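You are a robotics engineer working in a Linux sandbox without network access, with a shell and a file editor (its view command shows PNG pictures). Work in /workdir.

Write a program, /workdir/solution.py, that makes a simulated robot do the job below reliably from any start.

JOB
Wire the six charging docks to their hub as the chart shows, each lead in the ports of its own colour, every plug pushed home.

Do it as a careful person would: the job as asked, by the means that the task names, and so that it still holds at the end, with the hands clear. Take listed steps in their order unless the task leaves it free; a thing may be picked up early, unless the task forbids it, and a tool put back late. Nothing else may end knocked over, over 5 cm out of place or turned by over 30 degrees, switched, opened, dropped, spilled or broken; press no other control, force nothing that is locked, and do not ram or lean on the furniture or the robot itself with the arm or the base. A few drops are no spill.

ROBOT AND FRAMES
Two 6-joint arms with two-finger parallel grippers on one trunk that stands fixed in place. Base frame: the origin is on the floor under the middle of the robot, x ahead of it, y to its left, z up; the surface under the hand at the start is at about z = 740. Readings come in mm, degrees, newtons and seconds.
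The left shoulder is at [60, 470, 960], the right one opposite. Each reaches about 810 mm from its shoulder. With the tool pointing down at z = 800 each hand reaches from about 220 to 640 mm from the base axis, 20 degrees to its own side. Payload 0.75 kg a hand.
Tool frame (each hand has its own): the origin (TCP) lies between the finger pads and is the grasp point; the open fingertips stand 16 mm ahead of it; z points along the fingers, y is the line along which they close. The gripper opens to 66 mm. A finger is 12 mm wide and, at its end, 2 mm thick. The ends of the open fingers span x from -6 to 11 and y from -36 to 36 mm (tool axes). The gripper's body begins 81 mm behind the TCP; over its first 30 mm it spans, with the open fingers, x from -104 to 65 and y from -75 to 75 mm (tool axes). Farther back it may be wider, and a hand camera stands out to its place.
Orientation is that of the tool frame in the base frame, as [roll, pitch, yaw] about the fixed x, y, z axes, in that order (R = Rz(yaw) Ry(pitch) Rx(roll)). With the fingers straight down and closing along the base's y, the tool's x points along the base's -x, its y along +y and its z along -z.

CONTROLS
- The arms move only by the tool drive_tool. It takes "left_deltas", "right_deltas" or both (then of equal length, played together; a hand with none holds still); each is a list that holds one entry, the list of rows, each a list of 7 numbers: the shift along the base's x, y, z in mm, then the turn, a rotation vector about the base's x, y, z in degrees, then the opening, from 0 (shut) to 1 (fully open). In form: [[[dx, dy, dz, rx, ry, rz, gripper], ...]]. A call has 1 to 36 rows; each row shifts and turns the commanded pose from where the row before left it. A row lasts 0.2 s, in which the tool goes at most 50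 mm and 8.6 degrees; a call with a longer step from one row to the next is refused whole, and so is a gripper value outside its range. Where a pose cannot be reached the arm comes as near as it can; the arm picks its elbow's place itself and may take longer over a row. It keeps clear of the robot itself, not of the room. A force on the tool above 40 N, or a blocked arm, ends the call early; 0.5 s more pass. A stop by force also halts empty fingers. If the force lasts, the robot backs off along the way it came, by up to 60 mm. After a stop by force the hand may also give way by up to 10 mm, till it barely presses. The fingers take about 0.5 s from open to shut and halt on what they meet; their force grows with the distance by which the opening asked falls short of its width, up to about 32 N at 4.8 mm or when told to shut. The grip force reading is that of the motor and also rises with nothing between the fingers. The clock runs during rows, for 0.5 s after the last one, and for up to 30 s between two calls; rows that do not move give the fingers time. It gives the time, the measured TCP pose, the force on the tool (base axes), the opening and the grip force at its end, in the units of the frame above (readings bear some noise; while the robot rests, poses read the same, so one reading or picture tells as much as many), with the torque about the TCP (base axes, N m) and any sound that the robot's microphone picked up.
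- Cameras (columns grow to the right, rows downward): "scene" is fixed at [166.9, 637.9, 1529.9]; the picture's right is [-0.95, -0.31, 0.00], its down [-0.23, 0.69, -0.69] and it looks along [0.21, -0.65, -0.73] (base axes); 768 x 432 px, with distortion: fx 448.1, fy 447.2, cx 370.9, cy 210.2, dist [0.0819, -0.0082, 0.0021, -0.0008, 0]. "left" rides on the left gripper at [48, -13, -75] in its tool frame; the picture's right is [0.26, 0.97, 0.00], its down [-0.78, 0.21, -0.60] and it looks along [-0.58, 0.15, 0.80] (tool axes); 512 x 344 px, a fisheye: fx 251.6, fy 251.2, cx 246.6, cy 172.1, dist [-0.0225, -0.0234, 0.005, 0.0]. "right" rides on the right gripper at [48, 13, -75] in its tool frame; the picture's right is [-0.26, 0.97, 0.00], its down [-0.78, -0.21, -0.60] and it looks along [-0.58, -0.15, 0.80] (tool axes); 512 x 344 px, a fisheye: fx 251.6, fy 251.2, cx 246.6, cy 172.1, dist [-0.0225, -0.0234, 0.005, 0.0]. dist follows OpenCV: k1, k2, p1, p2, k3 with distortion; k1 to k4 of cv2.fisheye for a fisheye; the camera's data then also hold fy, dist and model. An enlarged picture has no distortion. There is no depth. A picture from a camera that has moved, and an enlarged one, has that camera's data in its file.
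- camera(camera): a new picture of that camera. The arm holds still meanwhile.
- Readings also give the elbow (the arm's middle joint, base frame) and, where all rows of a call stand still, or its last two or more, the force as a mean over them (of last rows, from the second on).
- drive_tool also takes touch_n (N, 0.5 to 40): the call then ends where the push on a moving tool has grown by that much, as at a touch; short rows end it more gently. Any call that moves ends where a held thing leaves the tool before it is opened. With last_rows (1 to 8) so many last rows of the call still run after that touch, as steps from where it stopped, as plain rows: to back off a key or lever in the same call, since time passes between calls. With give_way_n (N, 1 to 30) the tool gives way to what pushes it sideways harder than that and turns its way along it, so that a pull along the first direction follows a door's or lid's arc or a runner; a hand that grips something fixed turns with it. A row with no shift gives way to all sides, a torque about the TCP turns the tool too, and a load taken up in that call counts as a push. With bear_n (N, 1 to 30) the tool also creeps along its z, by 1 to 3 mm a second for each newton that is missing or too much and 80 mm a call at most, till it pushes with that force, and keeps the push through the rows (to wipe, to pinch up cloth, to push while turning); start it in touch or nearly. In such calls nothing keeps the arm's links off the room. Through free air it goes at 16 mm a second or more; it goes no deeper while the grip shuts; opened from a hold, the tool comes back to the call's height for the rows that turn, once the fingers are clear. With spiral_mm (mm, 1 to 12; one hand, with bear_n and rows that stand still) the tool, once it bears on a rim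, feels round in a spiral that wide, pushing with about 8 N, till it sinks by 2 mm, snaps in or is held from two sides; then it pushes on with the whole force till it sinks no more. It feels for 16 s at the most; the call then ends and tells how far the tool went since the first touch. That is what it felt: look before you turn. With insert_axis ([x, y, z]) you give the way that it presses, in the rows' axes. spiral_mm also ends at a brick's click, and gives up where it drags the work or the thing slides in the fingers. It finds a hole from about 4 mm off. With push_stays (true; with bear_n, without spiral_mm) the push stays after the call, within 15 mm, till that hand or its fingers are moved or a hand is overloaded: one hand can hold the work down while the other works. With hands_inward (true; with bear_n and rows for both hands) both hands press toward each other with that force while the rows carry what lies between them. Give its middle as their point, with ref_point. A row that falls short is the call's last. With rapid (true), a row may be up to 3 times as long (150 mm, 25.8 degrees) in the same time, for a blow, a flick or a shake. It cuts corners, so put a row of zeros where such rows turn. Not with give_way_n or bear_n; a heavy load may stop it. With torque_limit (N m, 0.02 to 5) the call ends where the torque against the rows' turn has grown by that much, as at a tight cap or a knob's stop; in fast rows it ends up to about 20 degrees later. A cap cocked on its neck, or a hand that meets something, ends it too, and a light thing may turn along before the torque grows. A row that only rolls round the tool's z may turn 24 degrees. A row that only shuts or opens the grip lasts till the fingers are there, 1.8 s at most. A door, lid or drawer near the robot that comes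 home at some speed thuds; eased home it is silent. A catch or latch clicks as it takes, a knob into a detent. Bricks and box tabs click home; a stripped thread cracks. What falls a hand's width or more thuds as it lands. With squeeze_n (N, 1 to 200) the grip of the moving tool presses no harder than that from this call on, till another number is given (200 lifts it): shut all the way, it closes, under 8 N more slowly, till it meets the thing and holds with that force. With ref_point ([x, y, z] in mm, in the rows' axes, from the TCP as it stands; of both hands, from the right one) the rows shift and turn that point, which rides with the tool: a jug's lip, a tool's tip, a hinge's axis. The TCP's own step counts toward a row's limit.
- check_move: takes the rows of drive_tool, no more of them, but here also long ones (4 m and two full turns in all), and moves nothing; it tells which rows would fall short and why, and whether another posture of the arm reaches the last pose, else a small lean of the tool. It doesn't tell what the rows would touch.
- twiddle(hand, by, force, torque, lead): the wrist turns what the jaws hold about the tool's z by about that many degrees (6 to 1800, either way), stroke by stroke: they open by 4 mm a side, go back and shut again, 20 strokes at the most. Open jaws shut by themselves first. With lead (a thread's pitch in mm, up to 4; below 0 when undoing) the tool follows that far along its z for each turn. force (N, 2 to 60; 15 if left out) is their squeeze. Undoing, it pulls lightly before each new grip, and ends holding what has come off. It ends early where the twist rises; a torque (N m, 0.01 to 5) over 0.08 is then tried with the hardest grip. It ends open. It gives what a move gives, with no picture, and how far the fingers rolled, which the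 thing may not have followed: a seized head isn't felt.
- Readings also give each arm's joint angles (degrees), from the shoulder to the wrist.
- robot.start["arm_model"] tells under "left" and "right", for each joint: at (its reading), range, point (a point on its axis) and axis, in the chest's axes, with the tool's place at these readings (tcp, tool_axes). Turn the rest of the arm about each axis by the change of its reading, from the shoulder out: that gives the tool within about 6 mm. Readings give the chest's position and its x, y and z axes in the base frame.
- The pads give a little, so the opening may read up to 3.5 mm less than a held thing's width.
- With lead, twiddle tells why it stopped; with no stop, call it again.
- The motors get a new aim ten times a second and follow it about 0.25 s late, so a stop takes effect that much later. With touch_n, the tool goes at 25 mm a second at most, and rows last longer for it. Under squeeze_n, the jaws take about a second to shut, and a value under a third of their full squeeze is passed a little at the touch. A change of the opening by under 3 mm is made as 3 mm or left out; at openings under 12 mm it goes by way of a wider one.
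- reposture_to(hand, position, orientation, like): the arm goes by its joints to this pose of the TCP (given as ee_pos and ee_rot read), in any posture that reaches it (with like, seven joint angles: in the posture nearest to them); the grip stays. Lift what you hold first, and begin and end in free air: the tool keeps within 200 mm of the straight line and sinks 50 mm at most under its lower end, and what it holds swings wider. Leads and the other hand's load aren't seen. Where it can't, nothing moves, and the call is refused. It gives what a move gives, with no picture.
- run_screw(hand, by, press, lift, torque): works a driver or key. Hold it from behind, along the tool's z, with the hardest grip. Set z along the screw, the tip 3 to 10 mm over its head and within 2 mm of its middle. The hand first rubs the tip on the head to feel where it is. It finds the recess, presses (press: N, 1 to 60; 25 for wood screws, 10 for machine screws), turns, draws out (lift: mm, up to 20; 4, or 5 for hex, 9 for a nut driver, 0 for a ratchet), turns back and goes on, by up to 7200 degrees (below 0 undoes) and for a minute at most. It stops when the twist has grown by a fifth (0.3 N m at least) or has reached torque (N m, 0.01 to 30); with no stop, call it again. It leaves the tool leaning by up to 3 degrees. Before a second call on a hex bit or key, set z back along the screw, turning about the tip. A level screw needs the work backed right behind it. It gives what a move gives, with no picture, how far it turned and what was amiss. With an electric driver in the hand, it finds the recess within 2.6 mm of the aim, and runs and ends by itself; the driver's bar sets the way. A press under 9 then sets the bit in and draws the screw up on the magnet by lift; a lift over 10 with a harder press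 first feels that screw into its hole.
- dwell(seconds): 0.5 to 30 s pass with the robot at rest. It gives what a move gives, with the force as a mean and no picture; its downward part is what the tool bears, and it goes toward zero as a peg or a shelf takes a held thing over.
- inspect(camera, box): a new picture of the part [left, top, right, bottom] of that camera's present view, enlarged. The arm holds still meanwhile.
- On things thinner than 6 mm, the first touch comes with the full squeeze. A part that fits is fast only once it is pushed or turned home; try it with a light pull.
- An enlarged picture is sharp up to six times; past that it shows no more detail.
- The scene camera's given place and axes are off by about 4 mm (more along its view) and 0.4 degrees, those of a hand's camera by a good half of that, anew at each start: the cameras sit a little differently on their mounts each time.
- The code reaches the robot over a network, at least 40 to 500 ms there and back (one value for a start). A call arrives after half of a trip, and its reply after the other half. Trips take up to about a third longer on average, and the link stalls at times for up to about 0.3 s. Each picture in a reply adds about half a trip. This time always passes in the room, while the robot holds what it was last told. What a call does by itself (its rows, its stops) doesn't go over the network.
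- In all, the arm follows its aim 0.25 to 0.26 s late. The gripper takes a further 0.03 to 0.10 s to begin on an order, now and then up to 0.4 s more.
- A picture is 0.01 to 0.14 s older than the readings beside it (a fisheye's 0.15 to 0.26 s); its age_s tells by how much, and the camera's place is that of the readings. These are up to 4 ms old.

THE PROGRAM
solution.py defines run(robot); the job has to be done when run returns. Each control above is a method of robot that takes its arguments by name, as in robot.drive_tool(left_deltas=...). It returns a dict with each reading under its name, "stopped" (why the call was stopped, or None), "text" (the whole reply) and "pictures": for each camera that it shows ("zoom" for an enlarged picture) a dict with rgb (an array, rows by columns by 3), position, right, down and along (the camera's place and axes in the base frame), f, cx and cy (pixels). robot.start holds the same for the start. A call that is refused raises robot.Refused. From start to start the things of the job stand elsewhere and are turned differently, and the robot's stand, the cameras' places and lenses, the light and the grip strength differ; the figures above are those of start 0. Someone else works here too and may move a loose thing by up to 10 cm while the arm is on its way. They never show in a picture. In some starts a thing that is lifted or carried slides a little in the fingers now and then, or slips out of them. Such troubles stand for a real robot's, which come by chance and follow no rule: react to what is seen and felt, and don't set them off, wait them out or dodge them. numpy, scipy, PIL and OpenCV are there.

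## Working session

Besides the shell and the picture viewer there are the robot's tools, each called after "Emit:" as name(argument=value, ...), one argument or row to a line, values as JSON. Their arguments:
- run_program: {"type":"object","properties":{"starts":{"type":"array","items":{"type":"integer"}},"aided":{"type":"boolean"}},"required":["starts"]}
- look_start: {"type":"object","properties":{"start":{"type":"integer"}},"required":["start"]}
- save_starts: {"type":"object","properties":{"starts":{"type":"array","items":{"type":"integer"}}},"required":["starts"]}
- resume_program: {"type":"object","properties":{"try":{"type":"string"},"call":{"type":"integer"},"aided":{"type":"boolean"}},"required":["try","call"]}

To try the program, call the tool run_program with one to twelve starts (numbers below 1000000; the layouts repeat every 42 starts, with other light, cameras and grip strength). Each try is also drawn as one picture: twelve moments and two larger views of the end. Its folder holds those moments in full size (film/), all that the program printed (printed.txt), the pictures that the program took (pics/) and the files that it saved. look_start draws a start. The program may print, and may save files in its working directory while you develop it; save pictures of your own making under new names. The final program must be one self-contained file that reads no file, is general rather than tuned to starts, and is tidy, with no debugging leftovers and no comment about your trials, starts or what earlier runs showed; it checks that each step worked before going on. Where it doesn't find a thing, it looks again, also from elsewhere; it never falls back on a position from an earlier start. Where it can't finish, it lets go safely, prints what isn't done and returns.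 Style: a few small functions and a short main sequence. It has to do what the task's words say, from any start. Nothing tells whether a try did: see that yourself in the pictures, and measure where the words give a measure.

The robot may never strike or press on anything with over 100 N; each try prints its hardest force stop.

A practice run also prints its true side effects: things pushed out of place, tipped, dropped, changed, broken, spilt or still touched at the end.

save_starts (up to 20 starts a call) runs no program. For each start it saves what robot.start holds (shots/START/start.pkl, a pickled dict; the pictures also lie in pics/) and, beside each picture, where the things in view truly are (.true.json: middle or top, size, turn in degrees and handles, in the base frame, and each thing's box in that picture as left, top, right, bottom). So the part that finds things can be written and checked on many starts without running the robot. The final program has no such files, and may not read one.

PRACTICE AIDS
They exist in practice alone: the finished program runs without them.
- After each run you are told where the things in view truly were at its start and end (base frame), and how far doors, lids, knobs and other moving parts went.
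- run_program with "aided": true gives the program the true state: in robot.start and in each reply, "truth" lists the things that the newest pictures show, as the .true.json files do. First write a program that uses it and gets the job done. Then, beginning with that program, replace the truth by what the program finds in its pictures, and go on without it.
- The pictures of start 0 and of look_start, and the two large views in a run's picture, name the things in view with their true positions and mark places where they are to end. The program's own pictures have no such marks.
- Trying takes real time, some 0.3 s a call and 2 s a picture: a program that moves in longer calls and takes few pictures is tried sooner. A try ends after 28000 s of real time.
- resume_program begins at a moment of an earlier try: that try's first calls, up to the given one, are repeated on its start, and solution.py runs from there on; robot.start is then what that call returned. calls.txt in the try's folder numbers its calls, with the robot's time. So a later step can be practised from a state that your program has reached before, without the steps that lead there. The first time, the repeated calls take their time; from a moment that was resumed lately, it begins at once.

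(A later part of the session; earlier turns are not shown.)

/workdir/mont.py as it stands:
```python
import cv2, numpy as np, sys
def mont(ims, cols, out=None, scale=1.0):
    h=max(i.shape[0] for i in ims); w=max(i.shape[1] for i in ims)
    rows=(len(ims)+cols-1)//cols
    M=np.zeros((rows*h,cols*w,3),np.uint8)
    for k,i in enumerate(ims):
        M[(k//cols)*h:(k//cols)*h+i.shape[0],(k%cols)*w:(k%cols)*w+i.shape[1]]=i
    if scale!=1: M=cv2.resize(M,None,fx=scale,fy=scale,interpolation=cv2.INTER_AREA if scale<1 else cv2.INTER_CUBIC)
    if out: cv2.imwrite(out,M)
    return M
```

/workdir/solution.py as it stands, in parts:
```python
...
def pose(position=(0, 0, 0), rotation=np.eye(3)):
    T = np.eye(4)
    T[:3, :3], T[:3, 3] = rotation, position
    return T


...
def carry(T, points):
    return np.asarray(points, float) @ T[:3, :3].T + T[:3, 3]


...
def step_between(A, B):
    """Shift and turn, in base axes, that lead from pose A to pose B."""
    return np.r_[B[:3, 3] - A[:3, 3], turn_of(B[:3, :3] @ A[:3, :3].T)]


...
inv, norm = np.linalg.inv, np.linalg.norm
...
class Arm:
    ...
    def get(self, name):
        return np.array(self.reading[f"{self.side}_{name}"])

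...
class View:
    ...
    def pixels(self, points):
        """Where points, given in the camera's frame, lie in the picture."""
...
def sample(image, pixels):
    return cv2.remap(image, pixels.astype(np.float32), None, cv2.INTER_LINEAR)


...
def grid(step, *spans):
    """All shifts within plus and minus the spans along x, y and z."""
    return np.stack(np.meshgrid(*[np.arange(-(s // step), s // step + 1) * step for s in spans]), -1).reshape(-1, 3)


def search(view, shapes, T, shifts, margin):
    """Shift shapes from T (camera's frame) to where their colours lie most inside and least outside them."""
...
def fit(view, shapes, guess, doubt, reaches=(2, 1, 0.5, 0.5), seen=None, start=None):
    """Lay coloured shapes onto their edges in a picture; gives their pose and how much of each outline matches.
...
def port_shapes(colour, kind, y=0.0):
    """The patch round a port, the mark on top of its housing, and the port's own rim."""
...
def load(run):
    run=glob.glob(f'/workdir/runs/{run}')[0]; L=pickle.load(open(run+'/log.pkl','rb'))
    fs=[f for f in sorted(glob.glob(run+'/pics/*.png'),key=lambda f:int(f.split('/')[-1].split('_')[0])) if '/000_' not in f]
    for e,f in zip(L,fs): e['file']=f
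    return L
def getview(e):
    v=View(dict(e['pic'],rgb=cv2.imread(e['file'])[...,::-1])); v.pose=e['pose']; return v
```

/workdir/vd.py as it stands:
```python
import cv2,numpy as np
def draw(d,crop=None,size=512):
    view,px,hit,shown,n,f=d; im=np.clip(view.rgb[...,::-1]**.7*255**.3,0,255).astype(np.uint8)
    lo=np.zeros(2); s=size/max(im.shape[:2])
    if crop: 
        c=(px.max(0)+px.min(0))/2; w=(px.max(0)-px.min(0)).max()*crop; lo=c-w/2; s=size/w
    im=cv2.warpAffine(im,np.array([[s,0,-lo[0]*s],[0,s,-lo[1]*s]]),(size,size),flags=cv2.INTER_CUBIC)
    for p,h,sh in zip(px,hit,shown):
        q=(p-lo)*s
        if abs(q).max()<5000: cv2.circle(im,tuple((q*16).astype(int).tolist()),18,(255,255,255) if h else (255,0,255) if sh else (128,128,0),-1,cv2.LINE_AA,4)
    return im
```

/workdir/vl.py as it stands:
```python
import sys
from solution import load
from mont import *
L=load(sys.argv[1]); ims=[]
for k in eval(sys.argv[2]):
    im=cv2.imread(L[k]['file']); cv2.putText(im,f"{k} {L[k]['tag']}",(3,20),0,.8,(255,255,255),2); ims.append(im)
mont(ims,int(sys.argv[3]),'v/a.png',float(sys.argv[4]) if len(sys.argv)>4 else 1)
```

View /workdir/v/a.png

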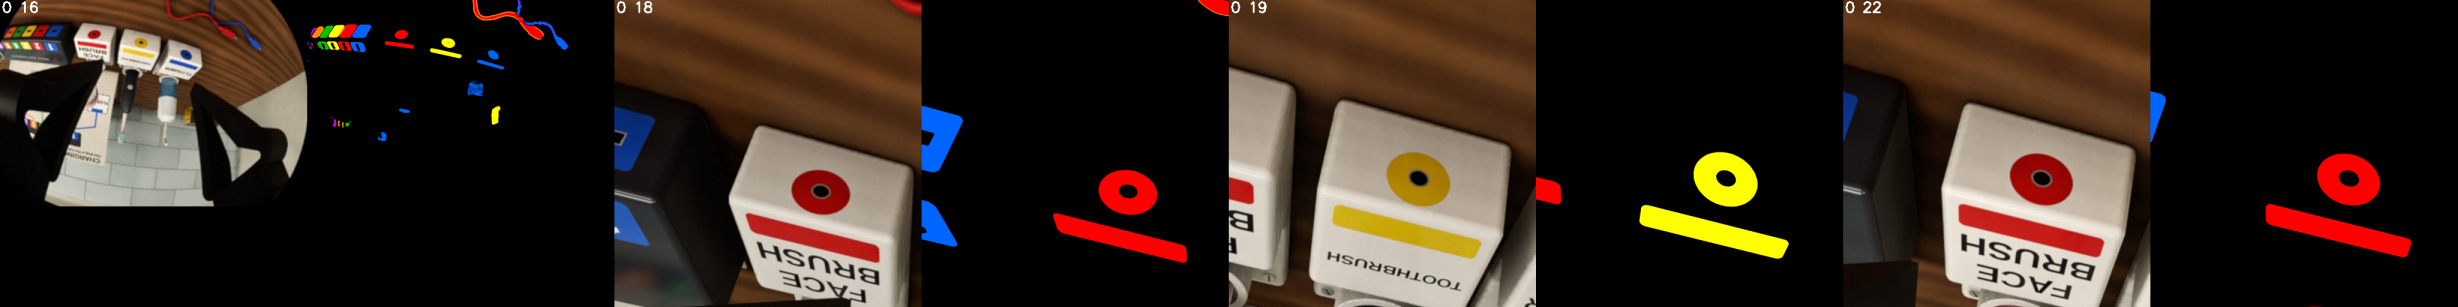

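```bash
cd /workdir && for s in 0 10 15 18 33 19 1 17; do echo "== $s"; grep -A1 adjust runs/019_start$s/log.txt | grep -v '^--' | tr '\n' ' ' | sed 's/\[\([0-9]*\)\] adjust/\n\1/g' | awk '{printf "%s:%.2f ", $1, $NF}'; echo; grep dock runs/019_start$s/log.txt | cut -c1-100; done; grep -A1 adjust runs/019_start0/log.txt | cut -c1-220
```

```text
== 0
:0.00 0:76.27 1:39.59 2:97.35 4:56.87 5:-1.97 6:1.19 7:1.18 8:1.21 9:1.25 10:1.24 11:1.24 
[13] dock green 1.0 [  -1.09 -176.45    3.05] [1.   1.   0.65]
[14] dock orange 0.98 [  -3.75 -345.22    3.29] [1. 1. 1.]
[15] dock purple 1.0 [  -2.01 -260.69    2.69] [1.   1.   0.65]
[17] dock blue 0.96 [ -1.97 345.48   1.83] [1.   1.   0.83]
[18] dock red 1.0 [  2.46 172.14  -1.86] [0.08 0.78 0.09]
[19] dock yellow 1.0 [  1.47 256.76  -1.27] [0.03 0.74 0.  ]
[22] dock red 1.0 [  3.65 170.47  -1.32] [0.05 0.74 0.  ]
[23] dock yellow 1.0 [  0.06 256.07   0.35] [0.03 0.72 0.  ]
[26] dock red 1.0 [  2.84 171.12  -4.09] [0.15 0.79 0.17]
[27] dock yellow 0.99 [ -1.43 260.66   0.48] [0.2  0.8  0.22]
== 10
:0.00 0:81.03 1:50.17 2:75.82 3:66.62 4:-1.97 5:0.65 6:0.65 7:0.65 8:0.65 9:0.63 10:0.61 
[12] dock green 0.99 [  -1.52 -176.62    1.69] [1.   1.   0.65]
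[13] dock orange 0.94 [  -5.33 -346.2     2.32] [1. 1. 1.]
[14] dock purple 1.0 [  -2.89 -261.45    1.65] [1.   1.   0.61]
[16] dock blue 0.99 [  4.49 346.42   0.85] [1.   1.   0.74]
[17] dock red 1.0 [  0.78 176.97   0.97] [1.   1.   0.65]
[18] dock yellow 1.0 [  1.86 261.59   1.49] [1. 1. 1.]
== 15
:0.00 0:0.00 1:0.00 2:75.67 3:65.47 4:-1.98 5:0.53 6:49.79 7:102.35 8:81.55 9:53.13 10:68.08 
[12] dock green 1.0 [  -0.74 -175.92    1.35] [1.   1.   0.65]
[13] dock orange 0.98 [   0.66 -345.36    1.78] [1. 1. 1.]
[14] dock purple 0.99 [   0.55 -260.67    0.98] [1.   1.   0.61]
[16] dock blue 0.99 [ -4.72 345.53   0.66] [1.  1.  0.7]
[17] dock red 1.0 [ -3.42 176.19   1.06] [1.   1.   0.74]
[18] dock yellow 1.0 [ -4.89 260.72   1.51] [1. 1. 1.]
== 18
:0.00 0:87.59 1:51.54 2:76.01 3:67.36 4:-1.97 5:0.69 6:0.68 7:0.68 8:0.67 9:0.65 10:0.63 
[12] dock green 0.97 [   1.13 -175.81    1.48] [1.   1.   0.61]
[13] dock orange 0.71 [  -1.72 -345.36    2.12] [1.   1.   0.96]
[14] dock purple 0.99 [   0.23 -260.92    1.24] [1.   1.   0.61]
[16] dock blue 1.0 [  0.02 346.48   0.86] [1.  1.  0.7]
[17] dock red 1.0 [ -1.51 177.19   1.16] [1.   1.   0.74]
[18] dock yellow 1.0 [ -1.15 261.71   1.27] [1. 1. 1.]
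== 33
:0.00 0:0.00 1:39.39 2:70.03 3:59.98 4:-1.97 5:1.02 6:1.06 7:1.05 8:1.04 9:1.03 10:1.04 
[12] dock green 1.0 [   0.28 -175.39    3.76] [1.   1.   0.65]
[13] dock orange 0.96 [  -2.2  -344.55    3.65] [1.   1.   0.96]
[14] dock purple 1.0 [  -0.5  -260.04    3.25] [1.   1.   0.61]
[16] dock blue 1.0 [ -1.3  346.81   2.66] [1.   1.   0.74]
[17] dock red 1.0 [ -2.71 177.65   2.05] [1.  1.  0.7]
[18] dock yellow 1.0 [ -2.76 262.13   3.17] [1. 1. 1.]
== 19
:0.00 0:72.85 1:37.94 2:97.46 4:56.45 5:-1.98 6:88.15 7:26.86 8:88.93 9:65.33 10:43.29 11:52.56 
[13] dock green 0.98 [   2.95 -175.99    1.19] [1.   1.   0.61]
[14] dock orange 0.91 [   3.28 -345.89    2.4 ] [1.   1.   0.74]
[15] dock purple 0.98 [   3.45 -261.13    1.56] [1.   1.   0.61]
[17] dock blue 0.99 [ -5.32 346.56   0.61] [1.   1.   0.74]
[18] dock red 1.0 [ -3.94 177.19   0.87] [1.   1.   0.83]
[19] dock yellow 0.99 [ -5.04 261.89   0.95] [1. 1. 1.]
== 1
:0.00 0:81.44 1:54.45 2:75.94 3:65.61 4:-1.98 5:0.54 6:48.59 7:0.00 8:80.59 9:0.00 10:67.68 
[12] dock green 0.99 [   2.29 -176.22    1.83] [1.   1.   0.65]
[13] dock orange 0.99 [   4.23 -345.47    2.66] [1. 1. 1.]
[14] dock purple 1.0 [   3.58 -260.88    1.96] [1.   1.   0.57]
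[16] dock blue 1.0 [ -7.6  344.73   0.98] [1.   1.   0.74]
[17] dock red 0.99 [ -4.78 175.28   0.92] [1.   1.   0.83]
[18] dock yellow 1.0 [ -6.49 259.97   1.21] [1. 1. 1.]
== 17
:0.00 0:77.37 1:0.00 2:95.37 3:65.54 4:53.47 5:-1.97 6:88.49 7:33.74 8:86.79 9:66.83 10:46.13 11:63.74 
[13] dock green 1.0 [  -0.9  -174.66    2.52] [1.   1.   0.65]
[14] dock orange 0.97 [  -1.27 -344.05    2.93] [1. 1. 1.]
[15] dock purple 1.0 [  -0.83 -259.42    2.47] [1.   1.   0.61]
[17] dock blue 0.99 [ -1.26 345.5    1.81] [1.   1.   0.74]
[18] dock red 1.0 [ -1.18 175.91   1.67] [1.   1.   0.78]
[19] dock yellow 1.0 [ -2.   260.8    2.26] [1. 1. 1.]
[0] adjust [ 545.08 -114.46   -2.2    -0.     -1.01   -0.65    1.56    0.53   -0.17   -0.04    0.28   -0.11    0.01    0.      0.01] 0.3208429370319709
[0] swing left 0 [ 70.11  55.28  40.24 -38.82  71.7   76.27]
[1] adjust [553.3  -99.26   0.51   0.01  -0.97   0.48   0.97   0.52   2.85   0.05   0.41  -0.36  -0.12  -0.03  -0.04] 1.0520933891013204
[1] swing left 0 [ 56.66  50.36  56.   -16.28  53.25  39.59]
[2] adjust [ 554.26 -100.26    0.02    0.01   -0.71    0.5     0.57   -0.12    2.79    0.85    1.07   -0.11   -0.07    0.24    0.11] 1.1147353356638985
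[2] swing left 0 [ 69.78  59.98  37.2  -24.94  85.54  97.35]
--
[4] adjust [ 555.   -100.63   -0.12    0.01   -0.59    0.42    0.51   -0.19    2.78    0.83    1.29    0.16   -0.09    0.28    0.14] 1.062958395474284
[4] swing left 0 [57.13 51.79 34.79 -8.34 87.99 56.87]
[5] adjust [ 554.61 -102.05   -0.32    0.03   -0.39    0.74    0.57   -0.89    2.79   -0.      3.64   -0.47   -0.38    0.28    0.18] 1.3880845796562928
[5] swing left 0 [ -1.96 -11.42 110.85  -0.29  90.58  -1.97]
--
[6] adjust [ 547.02 -107.65   -1.12    0.74   -0.44    0.84    0.57   -0.88    2.75    0.31    3.68   -0.62   -0.39    0.25    0.15   -1.38   -0.58    0.04    1.73    0.52   -0.34   -0.27    0.22    0.27
    0.04    0.01    0.02] 1.187712918464389
--
[7] adjust [ 547.08 -107.89   -1.23    0.74   -0.41    0.8     0.56   -0.88    2.67    0.35    3.74   -0.56   -0.38    0.23    0.13   -0.6    -0.41    0.7     0.65    0.3     1.3    -0.33    0.17    0.23
    0.05    0.01    0.03] 1.1792243243762923
--
[8] adjust [ 547.55 -107.49   -1.29    0.69   -0.41    0.8     0.55   -0.88    2.58    0.49    3.81   -0.52   -0.38    0.21    0.11   -0.32    0.07    0.1     0.66    0.6     1.39   -1.13    0.22    1.57
   -0.13   -0.1    -0.02] 1.2129616786241513
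--
[9] adjust [ 553.34 -102.2    -0.8     0.11   -0.43    0.84    0.54   -0.87    2.53    0.75    3.9    -0.47   -0.38    0.19    0.09   -0.47    0.57   -0.46    0.49    0.19    0.95   -0.19    0.83    4.44
   -0.06   -0.05   -0.02] 1.2498985699501806
--
[10] adjust [ 553.94 -101.7    -0.71    0.06   -0.43    0.84    0.54   -0.87    2.55    0.72    3.88   -0.47   -0.38    0.19    0.09   -0.51    0.72   -0.6     0.47    0.15    0.99   -0.08    0.81    4.49
   -0.1    -0.03   -0.02] 1.235748699294611
--
[11] adjust [ 554.83 -101.     -0.57   -0.03   -0.43    0.84    0.54   -0.87    2.59    0.64    3.86   -0.47   -0.38    0.21    0.1    -0.51    0.79   -0.5     0.36   -0.23    0.98   -0.15    1.18    4.91
   -0.18   -0.12   -0.08] 1.2384542977451476
```

```bash
cd /workdir && python3 vl.py 019_start0 "list(range(0,12))" 6 0.7
```

```text
(no output)
```

View /workdir/v/a.png

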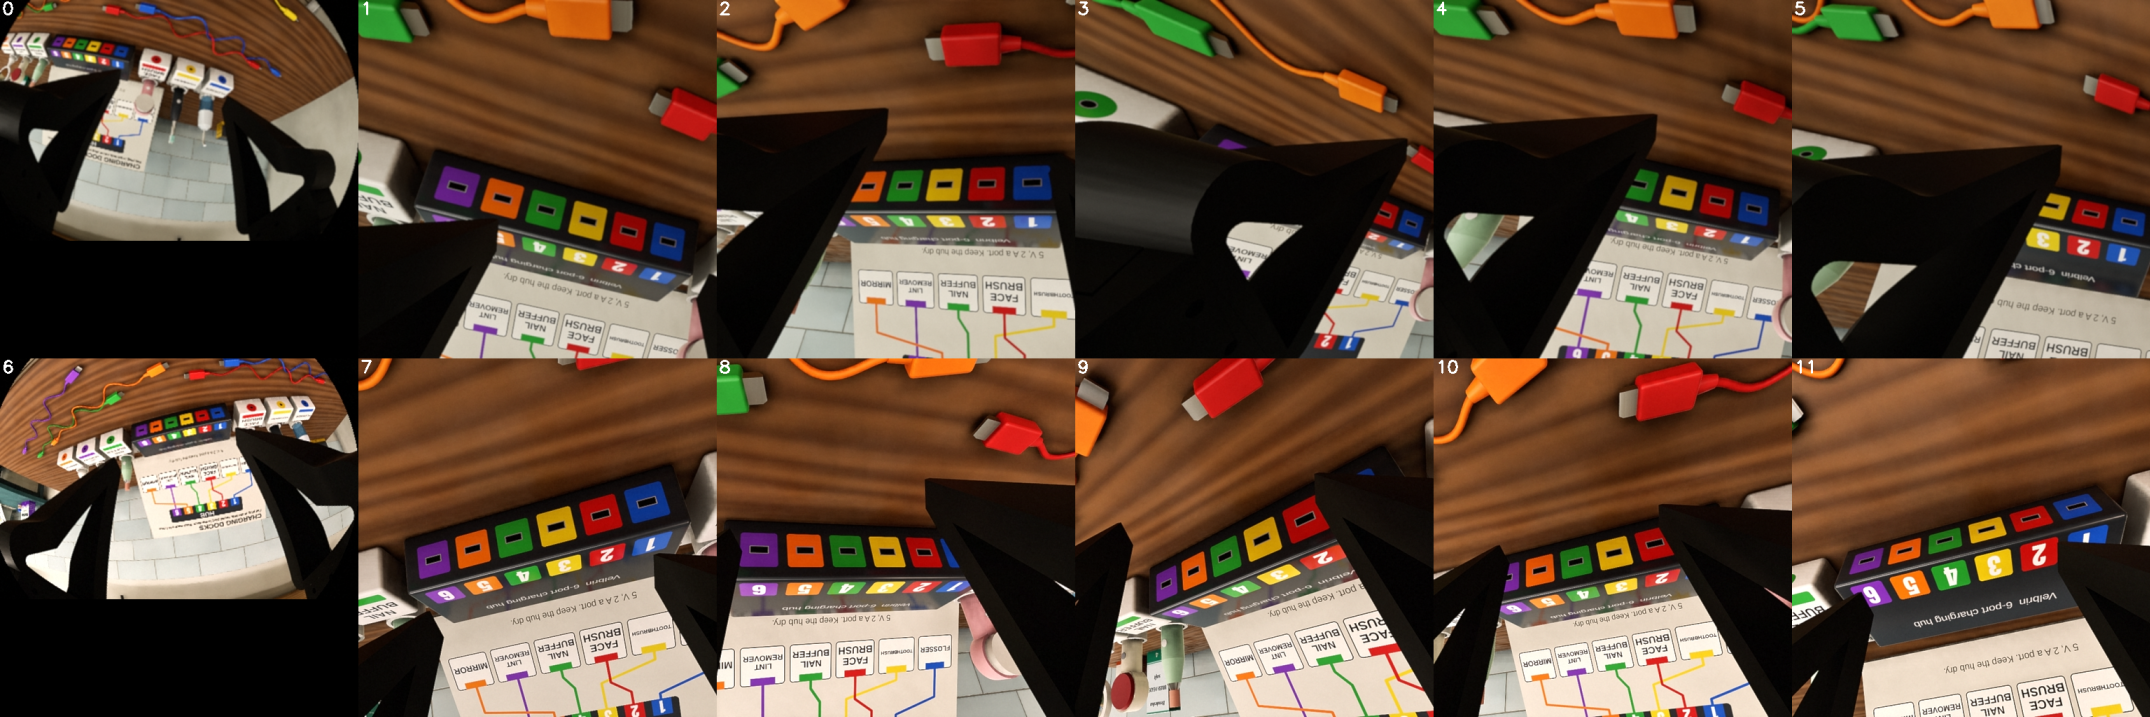

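```bash
cd /workdir && cat > t12.py <<'E'
import sys,solution as S
from solution import *
from vd import draw
from mont import mont
L=load('019_start0'); hub=L[0]['hub']; ims=[]
for w,k,colour in [(16,17,'blue'),(16,18,'red'),(16,19,'yellow'),(21,22,'red')]:
    wide=getview(L[w]); view=getview(L[k]); S.DEBUG=[]
    shapes, row = port_shapes(colour, "round"), hub @ pose([0, 290, 0])
    score, T = search(wide, shapes[:2], inv(wide.pose) @ row, grid(3, 30, 160, 6), 2.5)
    print(colour, score, step_between(hub, wide.pose@T)[:3])
    G=inv(view.pose) @ wide.pose @ T
    fit(view, shapes, G, [.01]*6, (0.5,))
    T, match = fit(view, shapes, G, [5, 5, 5, 1, 1, 2], (4, 2, 1, 0.5, 0.5))
    print(step_between(hub, view.pose@T),match)
    ims+=[draw(d) for d in S.DEBUG]
mont(ims,4,'v/a.png',.8)
E
python3 t12.py
```

```text
blue 0.9639498 [  0.41 341.01  -3.  ]
[ -1.97 345.48   1.83  -0.15  -0.11   0.44] [1.   1.   0.83]
red 0.9991685 [  4.67 166.96  -6.  ]
[  2.46 172.14  -1.86  -0.15  -1.19   0.39] [0.08 0.78 0.09]
yellow 0.9977331 [  5.54 253.96  -6.  ]
[  1.47 256.76  -1.27  -0.07  -1.38   0.44] [0.03 0.74 0.  ]
red 0.9977908 [  7.67 166.93  -6.  ]
[  3.65 170.47  -1.32  -0.09  -1.4    0.45] [0.05 0.74 0.  ]
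```

View /workdir/v/a.png

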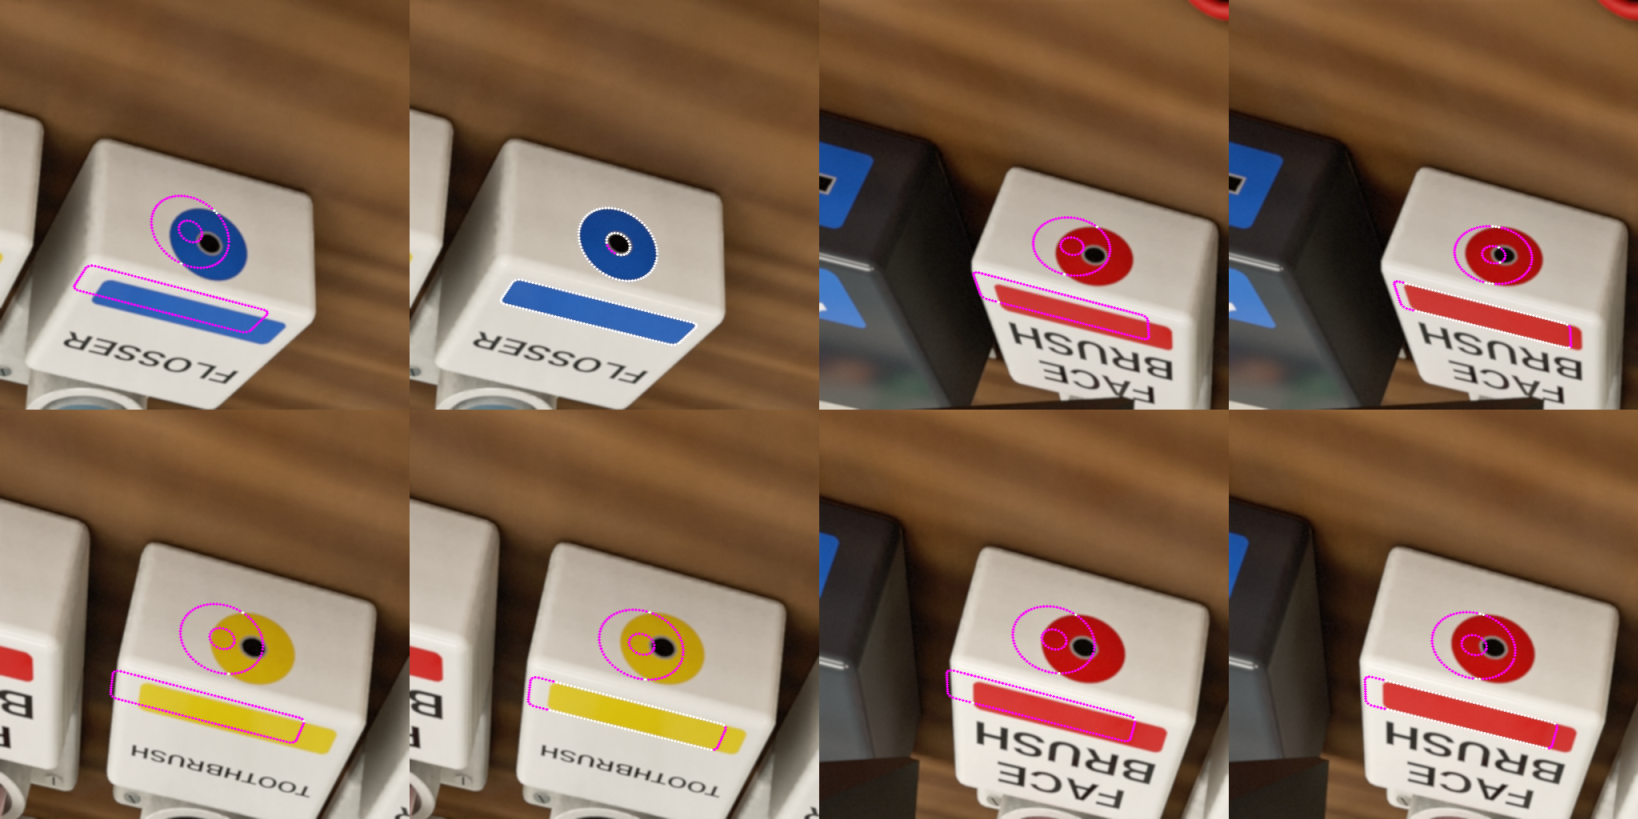

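```bash
cd /workdir && cat > t13.py <<'E'
import sys,solution as S
from solution import *
for s in (0,10,15,18,33,19,1,17):
    L=load(f'019_start{s}'); out={}
    for w in range(len(L)-1):
        a,b=L[w],L[w+1]
        if a['pic'].get('model')=='fisheye' and b['pic'].get('model')!='fisheye' and a['cam']==b['cam'] and norm(a['pose'][:3,3]-b['pose'][:3,3])<3:
            wide,z=getview(a),getview(b)
            u=np.dstack(np.meshgrid(np.arange(512.),np.arange(512.)))
            rays=np.dstack([(u-z.centre)/z.focus,np.ones((512,512))])*300
            px=wide.pixels(carry(inv(wide.pose)@z.pose,rays))
            A=sample(wide.rgb,px).sum(2); B=cv2.GaussianBlur(z.rgb.sum(2),(0,0),3)
            (dx,dy),r=cv2.phaseCorrelate(A.astype(float),B.astype(float),cv2.createHanningWindow((512,512),cv2.CV_64F))
            d=px[256,256]-px[int(round(256-dy)),int(round(256-dx))]
            out.setdefault(a['cam'],[]).append([*d,r,*(wide.centre-[255.5,171.5]),a['pic'].get('age_s',0),*px[256,256]])
    for c,o in out.items():
        o=np.array(o); print(s,c,len(o),'shift',np.median(o[:,:2],0),'sd',o[:,:2].std(0),'centre',o[0,3:5],'age',o[:,5].mean().round(2))
E
python3 t13.py; cat runs/019_start0/pics/$(ls runs/019_start0/pics | grep json | sed -n 22p); ls runs/019_start0/pics | head -30
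```

```text
0 right 21 shift [0.   0.96] sd [11.4  15.15] centre [-8.9  0.6] age 0.23
0 left 5 shift [5. 2.] sd [11.61 24.39] centre [-8.9  0.6] age 0.25
{"position": [357.1, 142.3, 946.7], "right": [-0.1798, 0.9795, -0.0905], "down": [0.3128, 0.1442, 0.9388], "along": [0.9326, 0.1405, -0.3324], "f": 898.7, "cx": 673.2, "cy": 777.1, "age_s": 0.236}000_left.json
000_left.png
000_right.json
000_right.png
000_scene.json
000_scene.png
005_left.json
005_left.png
007_zoom.json
007_zoom.png
009_zoom.json
009_zoom.png
012_zoom.json
012_zoom.png
014_zoom.json
014_zoom.png
016_zoom.json
016_zoom.png
020_right.json
020_right.png
022_zoom.json
022_zoom.png
025_zoom.json
025_zoom.png
027_zoom.json
027_zoom.png
029_zoom.json
029_zoom.png
032_zoom.json
032_zoom.pngTraceback (most recent call last):
  File "/workdir/t13.py", line 14, in <module>
    d=px[256,256]-px[int(round(256-dy)),int(round(256-dx))]
                  ~~^^^^^^^^^^^^^^^^^^^^^^^^^^^^^^^^^^^^^^^
IndexError: index 533 is out of bounds for axis 0 with size 512
```

```bash
cd /workdir && cat > t13.py <<'E'
import sys,solution as S
from solution import *
for s in (0,10,15,18,33,19,1,17):
    L=load(f'019_start{s}'); out=[]
    for w in range(len(L)-1):
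        a,b=L[w],L[w+1]
        if a['pic'].get('model')=='fisheye' and b['pic'].get('model')!='fisheye' and a['cam']==b['cam'] and norm(a['pose'][:3,3]-b['pose'][:3,3])<5:
            wide,z=getview(a),getview(b)
            u=np.dstack(np.meshgrid(np.arange(-128,640,4.),np.arange(-128,640,4.)))
            rays=np.dstack([(u-z.centre)/z.focus,np.ones(u.shape[:2])])*270
            px=wide.pixels(carry(inv(wide.pose)@z.pose,rays))
            A=sample(wide.rgb,px); B=cv2.GaussianBlur(z.rgb,(0,0),3)[::4,::4]
            r=cv2.matchTemplate(A,B,cv2.TM_CCOEFF_NORMED); iy,ix=np.unravel_index(r.argmax(),r.shape)
            d=px[96,96]-px[iy+64,ix+64]
            out.append([w,*d,r.max(),norm(a['pose'][:3,3]-b['pose'][:3,3]),a['pic'].get('age_s',0)])
    o=np.array(out); o=o[o[:,3]>.8]
    print(s,len(o),'|shift| px',np.round(norm(o[:,1:3],axis=1),1),'moved',o[:,4].mean().round(2),'age',o[:,5].mean().round(2))
E
python3 t13.py; sed -n 1,40p runs/019_start0/calls.txt | cut -c1-100;  sed -n 1,24p runs/019_start17/calls.txt | cut -c1-100
```

```text
0 26 |shift| px [0.8 6.1 7.7 4.3 2.4 1.5 2.8 4.6 2.9 3.4 1.6 0.8 5.8 4.  1.1 1.1 1.  1.  1.7 4.  1.1 3.4 3.9 3.8 4.4 2.3] moved 0.27 age 0.23
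10 19 |shift| px [0.8 1.1 1.  0.7 1.7 0.7 1.6 0.8 1.  0.  0.7 1.  0.7 0.7 0.7 1.1 0.7 1.  1. ] moved 0.15 age 0.18
15 22 |shift| px [0.8 1.1 0.8 1.  1.  1.5 0.7 0.9 0.7 0.7 0.7 1.  0.7 0.7 0.7 0.7 1.6 1.  0.8 0.7 1.5 0.7] moved 0.21 age 0.19
18 23 |shift| px [0.8 1.1 1.  0.7 1.  0.7 1.  0.7 0.9 0.8 0.7 1.  0.7 1.1 0.8 1.  1.1 0.7 0.7 1.  0.7 1.  1. ] moved 0.17 age 0.24
33 30 |shift| px [1.3 2.5 1.1 3.5 1.7 0.7 2.6 2.7 1.  0.7 2.  0.9 2.2 0.7 6.  0.7 1.  0.  0.9 1.5 0.7 1.9 2.1 3.9 2.1 0.8 2.1 2.5 3.5 0.7] moved 0.24 age 0.2
19 24 |shift| px [0.  1.1 0.9 0.7 1.1 0.7 1.  0.8 1.  0.7 0.8 0.7 0.7 0.7 0.7 1.1 1.  1.1 1.  1.  1.1 0.7 0.7 0.7] moved 0.17 age 0.19
1 24 |shift| px [1.3 1.1 0.9 1.  1.  0.8 0.  1.1 1.7 0.8 1.1 1.  0.  0.7 0.  0.  1.  1.5 0.7 1.8 2.1 1.  1.  1.4] moved 0.21 age 0.18
17 26 |shift| px [0.7 0.7 0.9 0.9 1.  0.  1.  0.8 1.  1.  0.7 0.7 1.  1.  0.9 0.7 1.  1.  0.7 0.7 1.  0.9 0.8 1.  1.1 0.8] moved 0.17 age 0.18
1 2.0 s reposture_to
2 3.7 s reposture_to
3 5.9 s reposture_to
4 6.0 s camera
5 8.5 s reposture_to
6 8.6 s inspect
7 10.1 s reposture_to
8 10.2 s inspect
9 11.9 s reposture_to
10 12.0 s inspect
11 13.3 s reposture_to
12 13.4 s inspect
13 14.7 s reposture_to
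14 14.8 s inspect
15 17.3 s reposture_to
16 19.5 s reposture_to
17 19.6 s camera
18 21.7 s reposture_to
19 21.8 s inspect
20 23.8 s reposture_to
21 23.9 s inspect
22 26.0 s reposture_to
23 26.1 s inspect
24 27.8 s reposture_to
25 27.9 s inspect
26 29.7 s reposture_to
27 29.8 s inspect
28 32.6 s reposture_to
29 32.7 s camera
30 33.0 s inspect
31 33.2 s inspect
32 33.5 s inspect
33 35.6 s reposture_to
34 37.4 s reposture_to
35 37.5 s camera
36 37.7 s inspect
37 38.0 s inspect
38 38.2 s inspect
39 40.1 s reposture_to
40 42.0 s reposture_to
1 1.8 s reposture_to
2 4.0 s reposture_to
3 6.6 s reposture_to
4 7.0 s camera
5 9.9 s reposture_to
6 10.4 s inspect
7 12.4 s reposture_to
8 12.9 s inspect
9 15.1 s reposture_to
10 15.5 s inspect
11 17.4 s reposture_to
12 17.9 s inspect
13 19.7 s reposture_to
14 20.1 s inspect
15 23.2 s reposture_to
16 25.7 s reposture_to
17 26.2 s camera
18 28.8 s reposture_to
19 29.2 s inspect
20 31.6 s reposture_to
21 32.1 s inspect
22 35.1 s reposture_to
23 35.5 s inspect
24 38.0 s reposture_to
```

```bash
cd /workdir; python3 vl.py 019_start0 "[58,59,60,63,66,68,69,70]" 4 0.8; grep -h -A3 "GRIP.*3.5\]" runs/019_*/log.txt | grep -E "down" | head -20; for s in 0 10 15 18 33 19 1 17; do awk '/GRIP/{g=$0} /\] down/{print substr(g,1,75), "|", $0}' runs/019_start$s/log.txt | grep "3.5\]" | cut -c1-170; done
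```

```text
[60] down 198.2 [2.66 0.45 4.81] F [-2.9 -0.5  4. ] w 22.6  
[63] down 220.2 [1.27 0.36 5.23] F [-6.8 -1.8  6. ] w 22.6  
[69] down 271.7 [ 0.74  0.88 -0.68] F [-1.1 -1.1  0.2] w 22.9  
[117] down 637.2 [-0.77 -0.66  2.07] F [0.8 1.4 3. ] w 26.9  
[81] down 430.1 [-0.09  0.61  0.73] F [ 1.7 -2.3 -1.7] w 22.8  
[69] down 394.2 [-0.14 -1.37 -0.39] F [-2.3 -2.7 -0.2] w 27.1  
[88] down 573.4 [-0.37 -0.45  2.12] F [-0.3  0.4 -0.1] w 27.1  
[59] GRIP ('green', 'round') right [25.   0.   0.  -1.   3.5] 0 188.6 | [60] down 198.2 [2.66 0.45 4.81] F [-2.9 -0.5  4. ] w 22.6  
[62] GRIP ('green', 'round') right [30.   0.   0.   3.   3.5] 0 210.6 | [63] down 220.2 [1.27 0.36 5.23] F [-6.8 -1.8  6. ] w 22.6  
[68] GRIP ('green', 'round') right [25.   0.   0.  -9.   3.5] 0 262.8 | [69] down 271.7 [ 0.74  0.88 -0.68] F [-1.1 -1.1  0.2] w 22.9  
[80] GRIP ('yellow', 'round') left [25.   6.   0.  -5.   3.5] 0 419.1 | [81] down 430.1 [-0.09  0.61  0.73] F [ 1.7 -2.3 -1.7] w 22.8  
[68] GRIP ('red', 'flat') right [25.   6.   0.  -1.   3.5] 0 382.5 | [69] down 394.2 [-0.14 -1.37 -0.39] F [-2.3 -2.7 -0.2] w 27.1  
[87] GRIP ('orange', 'flat') right [25.   0.   0.  -5.   3.5] 0 561.2 | [88] down 573.4 [-0.37 -0.45  2.12] F [-0.3  0.4 -0.1] w 27.1  
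[116] GRIP ('purple', 'flat') right [25.   0.   0.  -1.   3.5] 0 627.2 | [117] down 637.2 [-0.77 -0.66  2.07] F [0.8 1.4 3. ] w 26.9  
```

View /workdir/v/a.png

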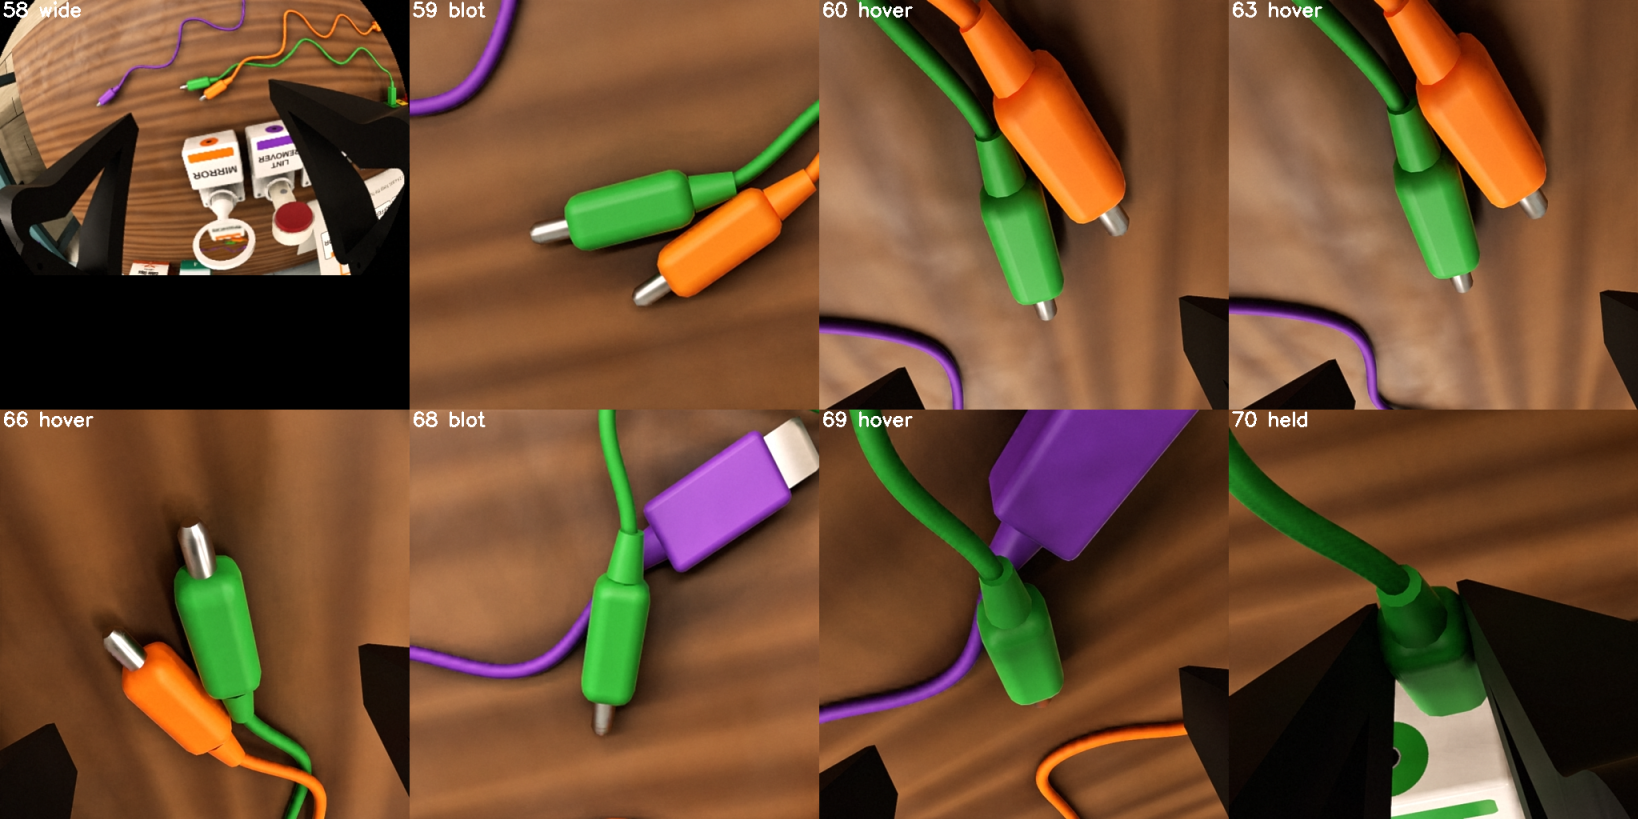

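```bash
cd /workdir && grep -v -E "swing|adjust" runs/019_start17/log.txt | awk '/GRIP \(.blue., .flat/{p=1} /GRIP \(.blue., .round/{p=0} p' | cut -c1-170; echo; grep -v -E "swing|adjust" runs/019_start17/log.txt | awk '/GRIP \(.red., .flat/{p=1} /GRIP \(.red., .round/{p=0} p' | cut -c1-170;  grep -E "home\?|RESULT|PASS" runs/019_start17/log.txt | tail -26 | cut -c1-120
```

```text
[74] GRIP ('blue', 'flat') left [25.  6.  0. -1.  0.] 0 361.8
[75] hover 0.99 [-1.88 -3.62  1.68 -1.86  5.47 -0.19]
[75] down 374.4 [ 1.52 -0.31  2.85] F [-6.3  6.   1.8] w 35.0  
[75] shut 376.4 [ 0.51 -1.52  3.15] F [-4.4  5.1  2.6] w 16.0  
[76] held [0.89] [-0.52  1.52  2.19 -1.48  0.67 -0.51] 16.0
[77] port [0.45 1.03 0.81] [1.   0.   0.95]
[77]   from [-12.94  -0.16  -1.35   0.02  -0.17  -0.13]
[77]   push 0 0 [-9.17 -2.17 -0.47] [-9.3  8.7  1.7] 
[77]   push 8 0 [-8.83 -2.17 -0.43] [-19.    9.8   3.5] 
[77]   push 14 0 [-8.83 -2.07 -0.43] [-24.3   7.1   3. ] 
[77]   push 19 0 [-8.73 -2.07 -0.54] [-25.6   0.9   5. ] 
[77]   push 23 0 [-8.28 -1.78 -2.17] [-28.1   2.4   0.5] 
[77]   push 25 1.5 [-8.19 -1.58 -1.98] [-31.4   6.8   0.3] 
[77]   push 25 -1.5 [-8.1  -1.68 -2.09] [-34.    8.1   2.9] 
[77]   push 25 1 [-8.2  -1.68 -2.09] [-29.6   3.2   0.8] 
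[77]   push 27 -1 [-8.21 -1.79 -2.09] [-31.4   2.8   2.4] 
[78] held [0.92] [-0.94  1.69  2.18 -0.43 -4.12 -0.54] 16.0
[78] lay down [-85. -30. -24.] [ 0.    0.   -0.11] True False
[78] SETBACK the port is out of reach as the plug sits in the fingers
[79] port [-0.56  0.29  1.17] [1. 1. 1.]
[79] home? 0.08 [-6.9   0.05 -0.02 -0.    0.04  0.06] [0.14 0.  ]
[81] lying blue flat [0.49 0.31 0.94 0.61] [468.68   8.03 743.32] [  2.02  -0.51 -23.42]
[81] crowded [0. 0. 0. 0. 0. 0. 0.] -1
[81] GRIP ('blue', 'flat') left [25.  0.  0. -1.  0.] 0 433.9
[82] hover 0.99 [ 0.18 -1.    2.79 -2.28  1.26  0.18]
[82] down 451.2 [ 0.94 -1.72  1.75] F [ 0.1  0.3 -0.1] w 27.0  
[82] shut 453.1 [ 1.18 -1.84  1.7 ] F [ 3.  -4.9  0.3] w 16.0  
[83] held [0.9] [-0.54 -0.24 -1.68  0.11  1.23 -0.3 ] 16.0
[84] port [-0.22  0.97  1.24] [1.   0.   0.87]
[84]   from [-14.38   0.65   1.9   -0.05   0.01  -0.23]
[84]   push 0 0 [-8.6  -1.42  0.85] [-9.1  8.8  4.7] 
[84]   push 8 0 [-5.32 -0.05  1.16] [-14.8   4.1   4.4] 
[84]   push 14 0 [-1.84  0.12  0.94] [-18.2   2.9   2.8] 
[84]   push 19 0 [0.34 0.   0.41] [-23.8   0.2   6.1] ['heard: snap']
[84]   push 19 0 [ 0.71 -0.13 -0.09] [-33.8  10.4   7.8] 
[85] port [-0.59  0.58  1.35] [0.7  0.94 0.  ]
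[85] home? 0.49 [ 0.75  0.29 -0.01  0.13 -0.08 -0.06] [0.47 0.94]
[85] RESULT ('blue', 'flat') True
[88] lying blue round [0.98 0.33] [499.93 302.2  743.16] [-3.31 -1.01 63.65]
[88] crowded [0.01 0.01 0.   0.01 0.   0.01 0.  ] -1

[94] GRIP ('red', 'flat') left [40.  0.  0.  3.  0.] 0 545.6
[95] hover 0.97 [-0.98 -2.24  1.63 -2.91  3.31 -0.53]
[95] down 558.2 [ 3.27 -2.17  6.16] F [ 5.4 -3.2  0.9] w 27.0  
[95] shut 560.2 [ 2.96 -2.08  5.95] F [ 4.4 -2.9  2.2] w 16.0  
[95] lay down [-85.   0. -24.] [ 0.    0.   -0.11] True False
[95] SETBACK the port is out of reach as the plug sits in the fingers
[97] lying red flat [0.49 0.28 0.92 0.59] [470.6    5.03 744.93] [  1.94   1.68 -26.23]
[97] crowded [0.   0.   0.01 0.01 0.01 0.01 0.  ] -5
[97] GRIP ('red', 'flat') left [45.  0.  0. -5.  0.] 0 577.8
[98] hover 0.98 [ 0.19 -0.45  2.74 -1.48  2.21  0.45]
[98] down 594.8 [-0.23 -0.02  2.73] F [ 0.1 -0.9 -0.1] w 27.0  
[98] shut 596.8 [ 0.1  -0.21  3.14] F [ 0.1 -1.4 -0.3] w 16.0  
[99] held [0.37 0.37 0.37 0.37 0.35] [-0.79  0.07 -1.55  0.01  2.66  0.08] 16.0
[99] lay down [-85. -30. -24.] [ 0.    0.   -0.11] True False
[99] SETBACK it doesn't sit well in the fingers
[101] lying red flat [0.51 0.33 0.98 0.65] [469.82 -24.95 744.47] [  1.4    2.76 -18.51]
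[101] crowded [0.01 0.01 0.01 0.02 0.01 0.03 0.  ] -1
[101] GRIP ('red', 'flat') left [40.  0.  0. -1.  0.] 0 614.3
[102] hover 0.98 [ 0.47 -0.67  3.04 -1.53  1.37  0.4 ]
[102] down 630.8 [ 0.28 -0.81  2.06] F [ 1.  -3.  -1.5] w 27.0  
[102] shut 632.7 [ 0.38 -0.92  2.16] F [0.  1.4 0.3] w 16.0  
[103] held [0.42 0.68 0.42 0.56 0.21] [-1.01  0.08 -1.91  0.13  2.88  0.06] 16.0
[104] port [7.09 2.14 0.01] [0.79 0.   0.79]
[104]   from [-14.79  -1.28   0.39  -0.08   0.05  -0.1 ]
[104]   push 0 0 [-12.74  -1.86  -0.46] [-17.8  14.7   9. ] 
[104]   push 8 0 [-7.99 -1.13 -0.34] [-13.9   4.2   2.5] 
[104]   push 14 0 [-6.01 -0.93 -0.19] [-25.8   8.5   5. ] ['heard: snap']
[104]   push 14 0 [-5.83 -0.97 -0.19] [-31.1  13.5   8. ] 
[105] port [-0.97  0.44  1.49] [0.8  0.96 0.  ]
[105] home? 0.47 [-0.54  0.29 -0.02  0.19 -0.18  0.42] [0.35 0.88]
[105] RESULT ('red', 'flat') True
[108] lying red round [0.97 0.66] [501.34 280.51 744.82] [-5.71 -1.54 73.11]
[108] crowded [0.02 0.03 0.03 0.02 0.08 0.05 0.25] -1
[143] PASS
[144] home? 0.62 [ 0.15  0.17  0.03  0.78  0.04 -0.51] [0.6  0.95]
[144] RESULT ('orange', 'round') True
[145] home? 0.62 [ 0.61 -0.02  0.01 -1.33 -0.08  0.82] [0.48 1.  ]
[145] RESULT ('purple', 'round') True
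[146] home? 0.62 [ 0.29  0.05  0.   -2.21 -0.15  0.38] [0.54 0.9 ]
[146] RESULT ('green', 'round') True
[147] home? 0.56 [ 0.73 -0.31  0.04  0.05  0.18  0.62] [0.52 0.94]
[147] RESULT ('purple', 'flat') True
[148] home? 0.5 [ 0.22 -0.7  -0.02 -0.23 -0.06  2.04] [0.59 0.94]
[148] RESULT ('orange', 'flat') True
[149] home? 0.56 [ 0.15  0.14  0.06  0.19 -0.04 -0.43] [0.62 0.94]
[149] RESULT ('green', 'flat') True
[150] home? 0.58 [ 0.62 -0.05 -0.   -0.31 -0.1  -0.14] [0.67 0.94]
[150] RESULT ('yellow', 'flat') True
[151] home? 0.39 [ 0.14 -0.05 -0.04  0.03 -0.28  1.  ] [0.34 0.93]
[151] RESULT ('red', 'flat') True
[152] home? 0.25 [-0.14  1.54 -0.06  0.27  0.13 -4.62] [0.54 0.94]
[152] RESULT ('blue', 'flat') True
[153] home? 0.61 [ 0.29  0.07 -0.    0.53  0.02  0.23] [0.61 0.95]
[153] RESULT ('red', 'round') True
[154] home? 0.61 [ 0.72  0.07  0.03 -2.85  0.14  0.  ] [0.62 0.95]
[154] RESULT ('yellow', 'round') True
[155] home? 0.66 [-0.51 -0.44 -0.03  1.53 -0.03  0.98] [0.61 1.  ]
[155] RESULT ('blue', 'round') True
[155] PASS
```

View /workdir/runs/019_start17/film.png

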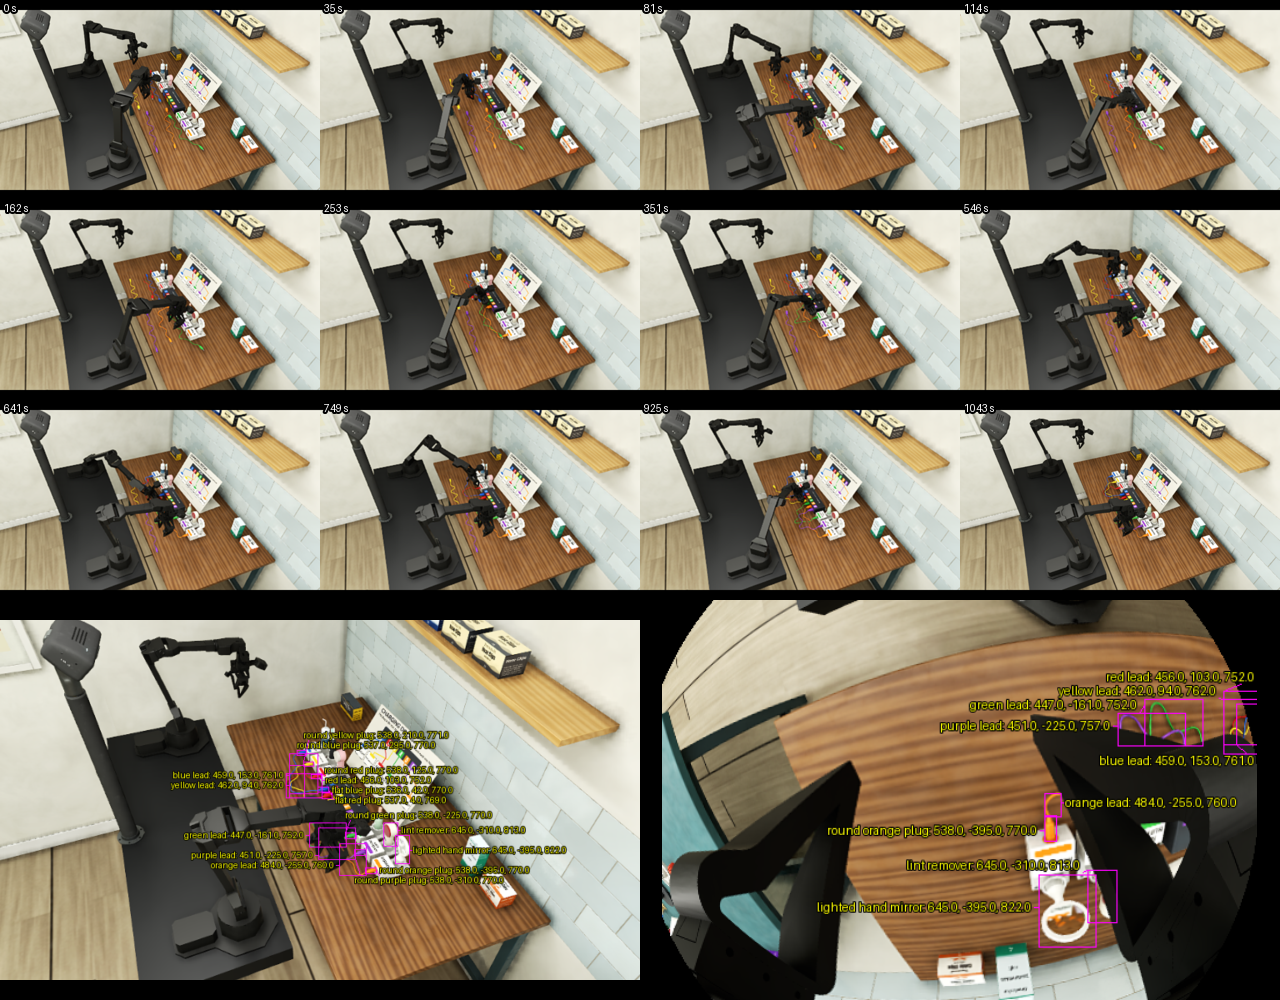

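```bash
cd /workdir && python3 vl.py 019_start17 "[85,103,104,105,134,135,136,137,141,150,151,152]" 4 0.8
```

```text
(no output)
```

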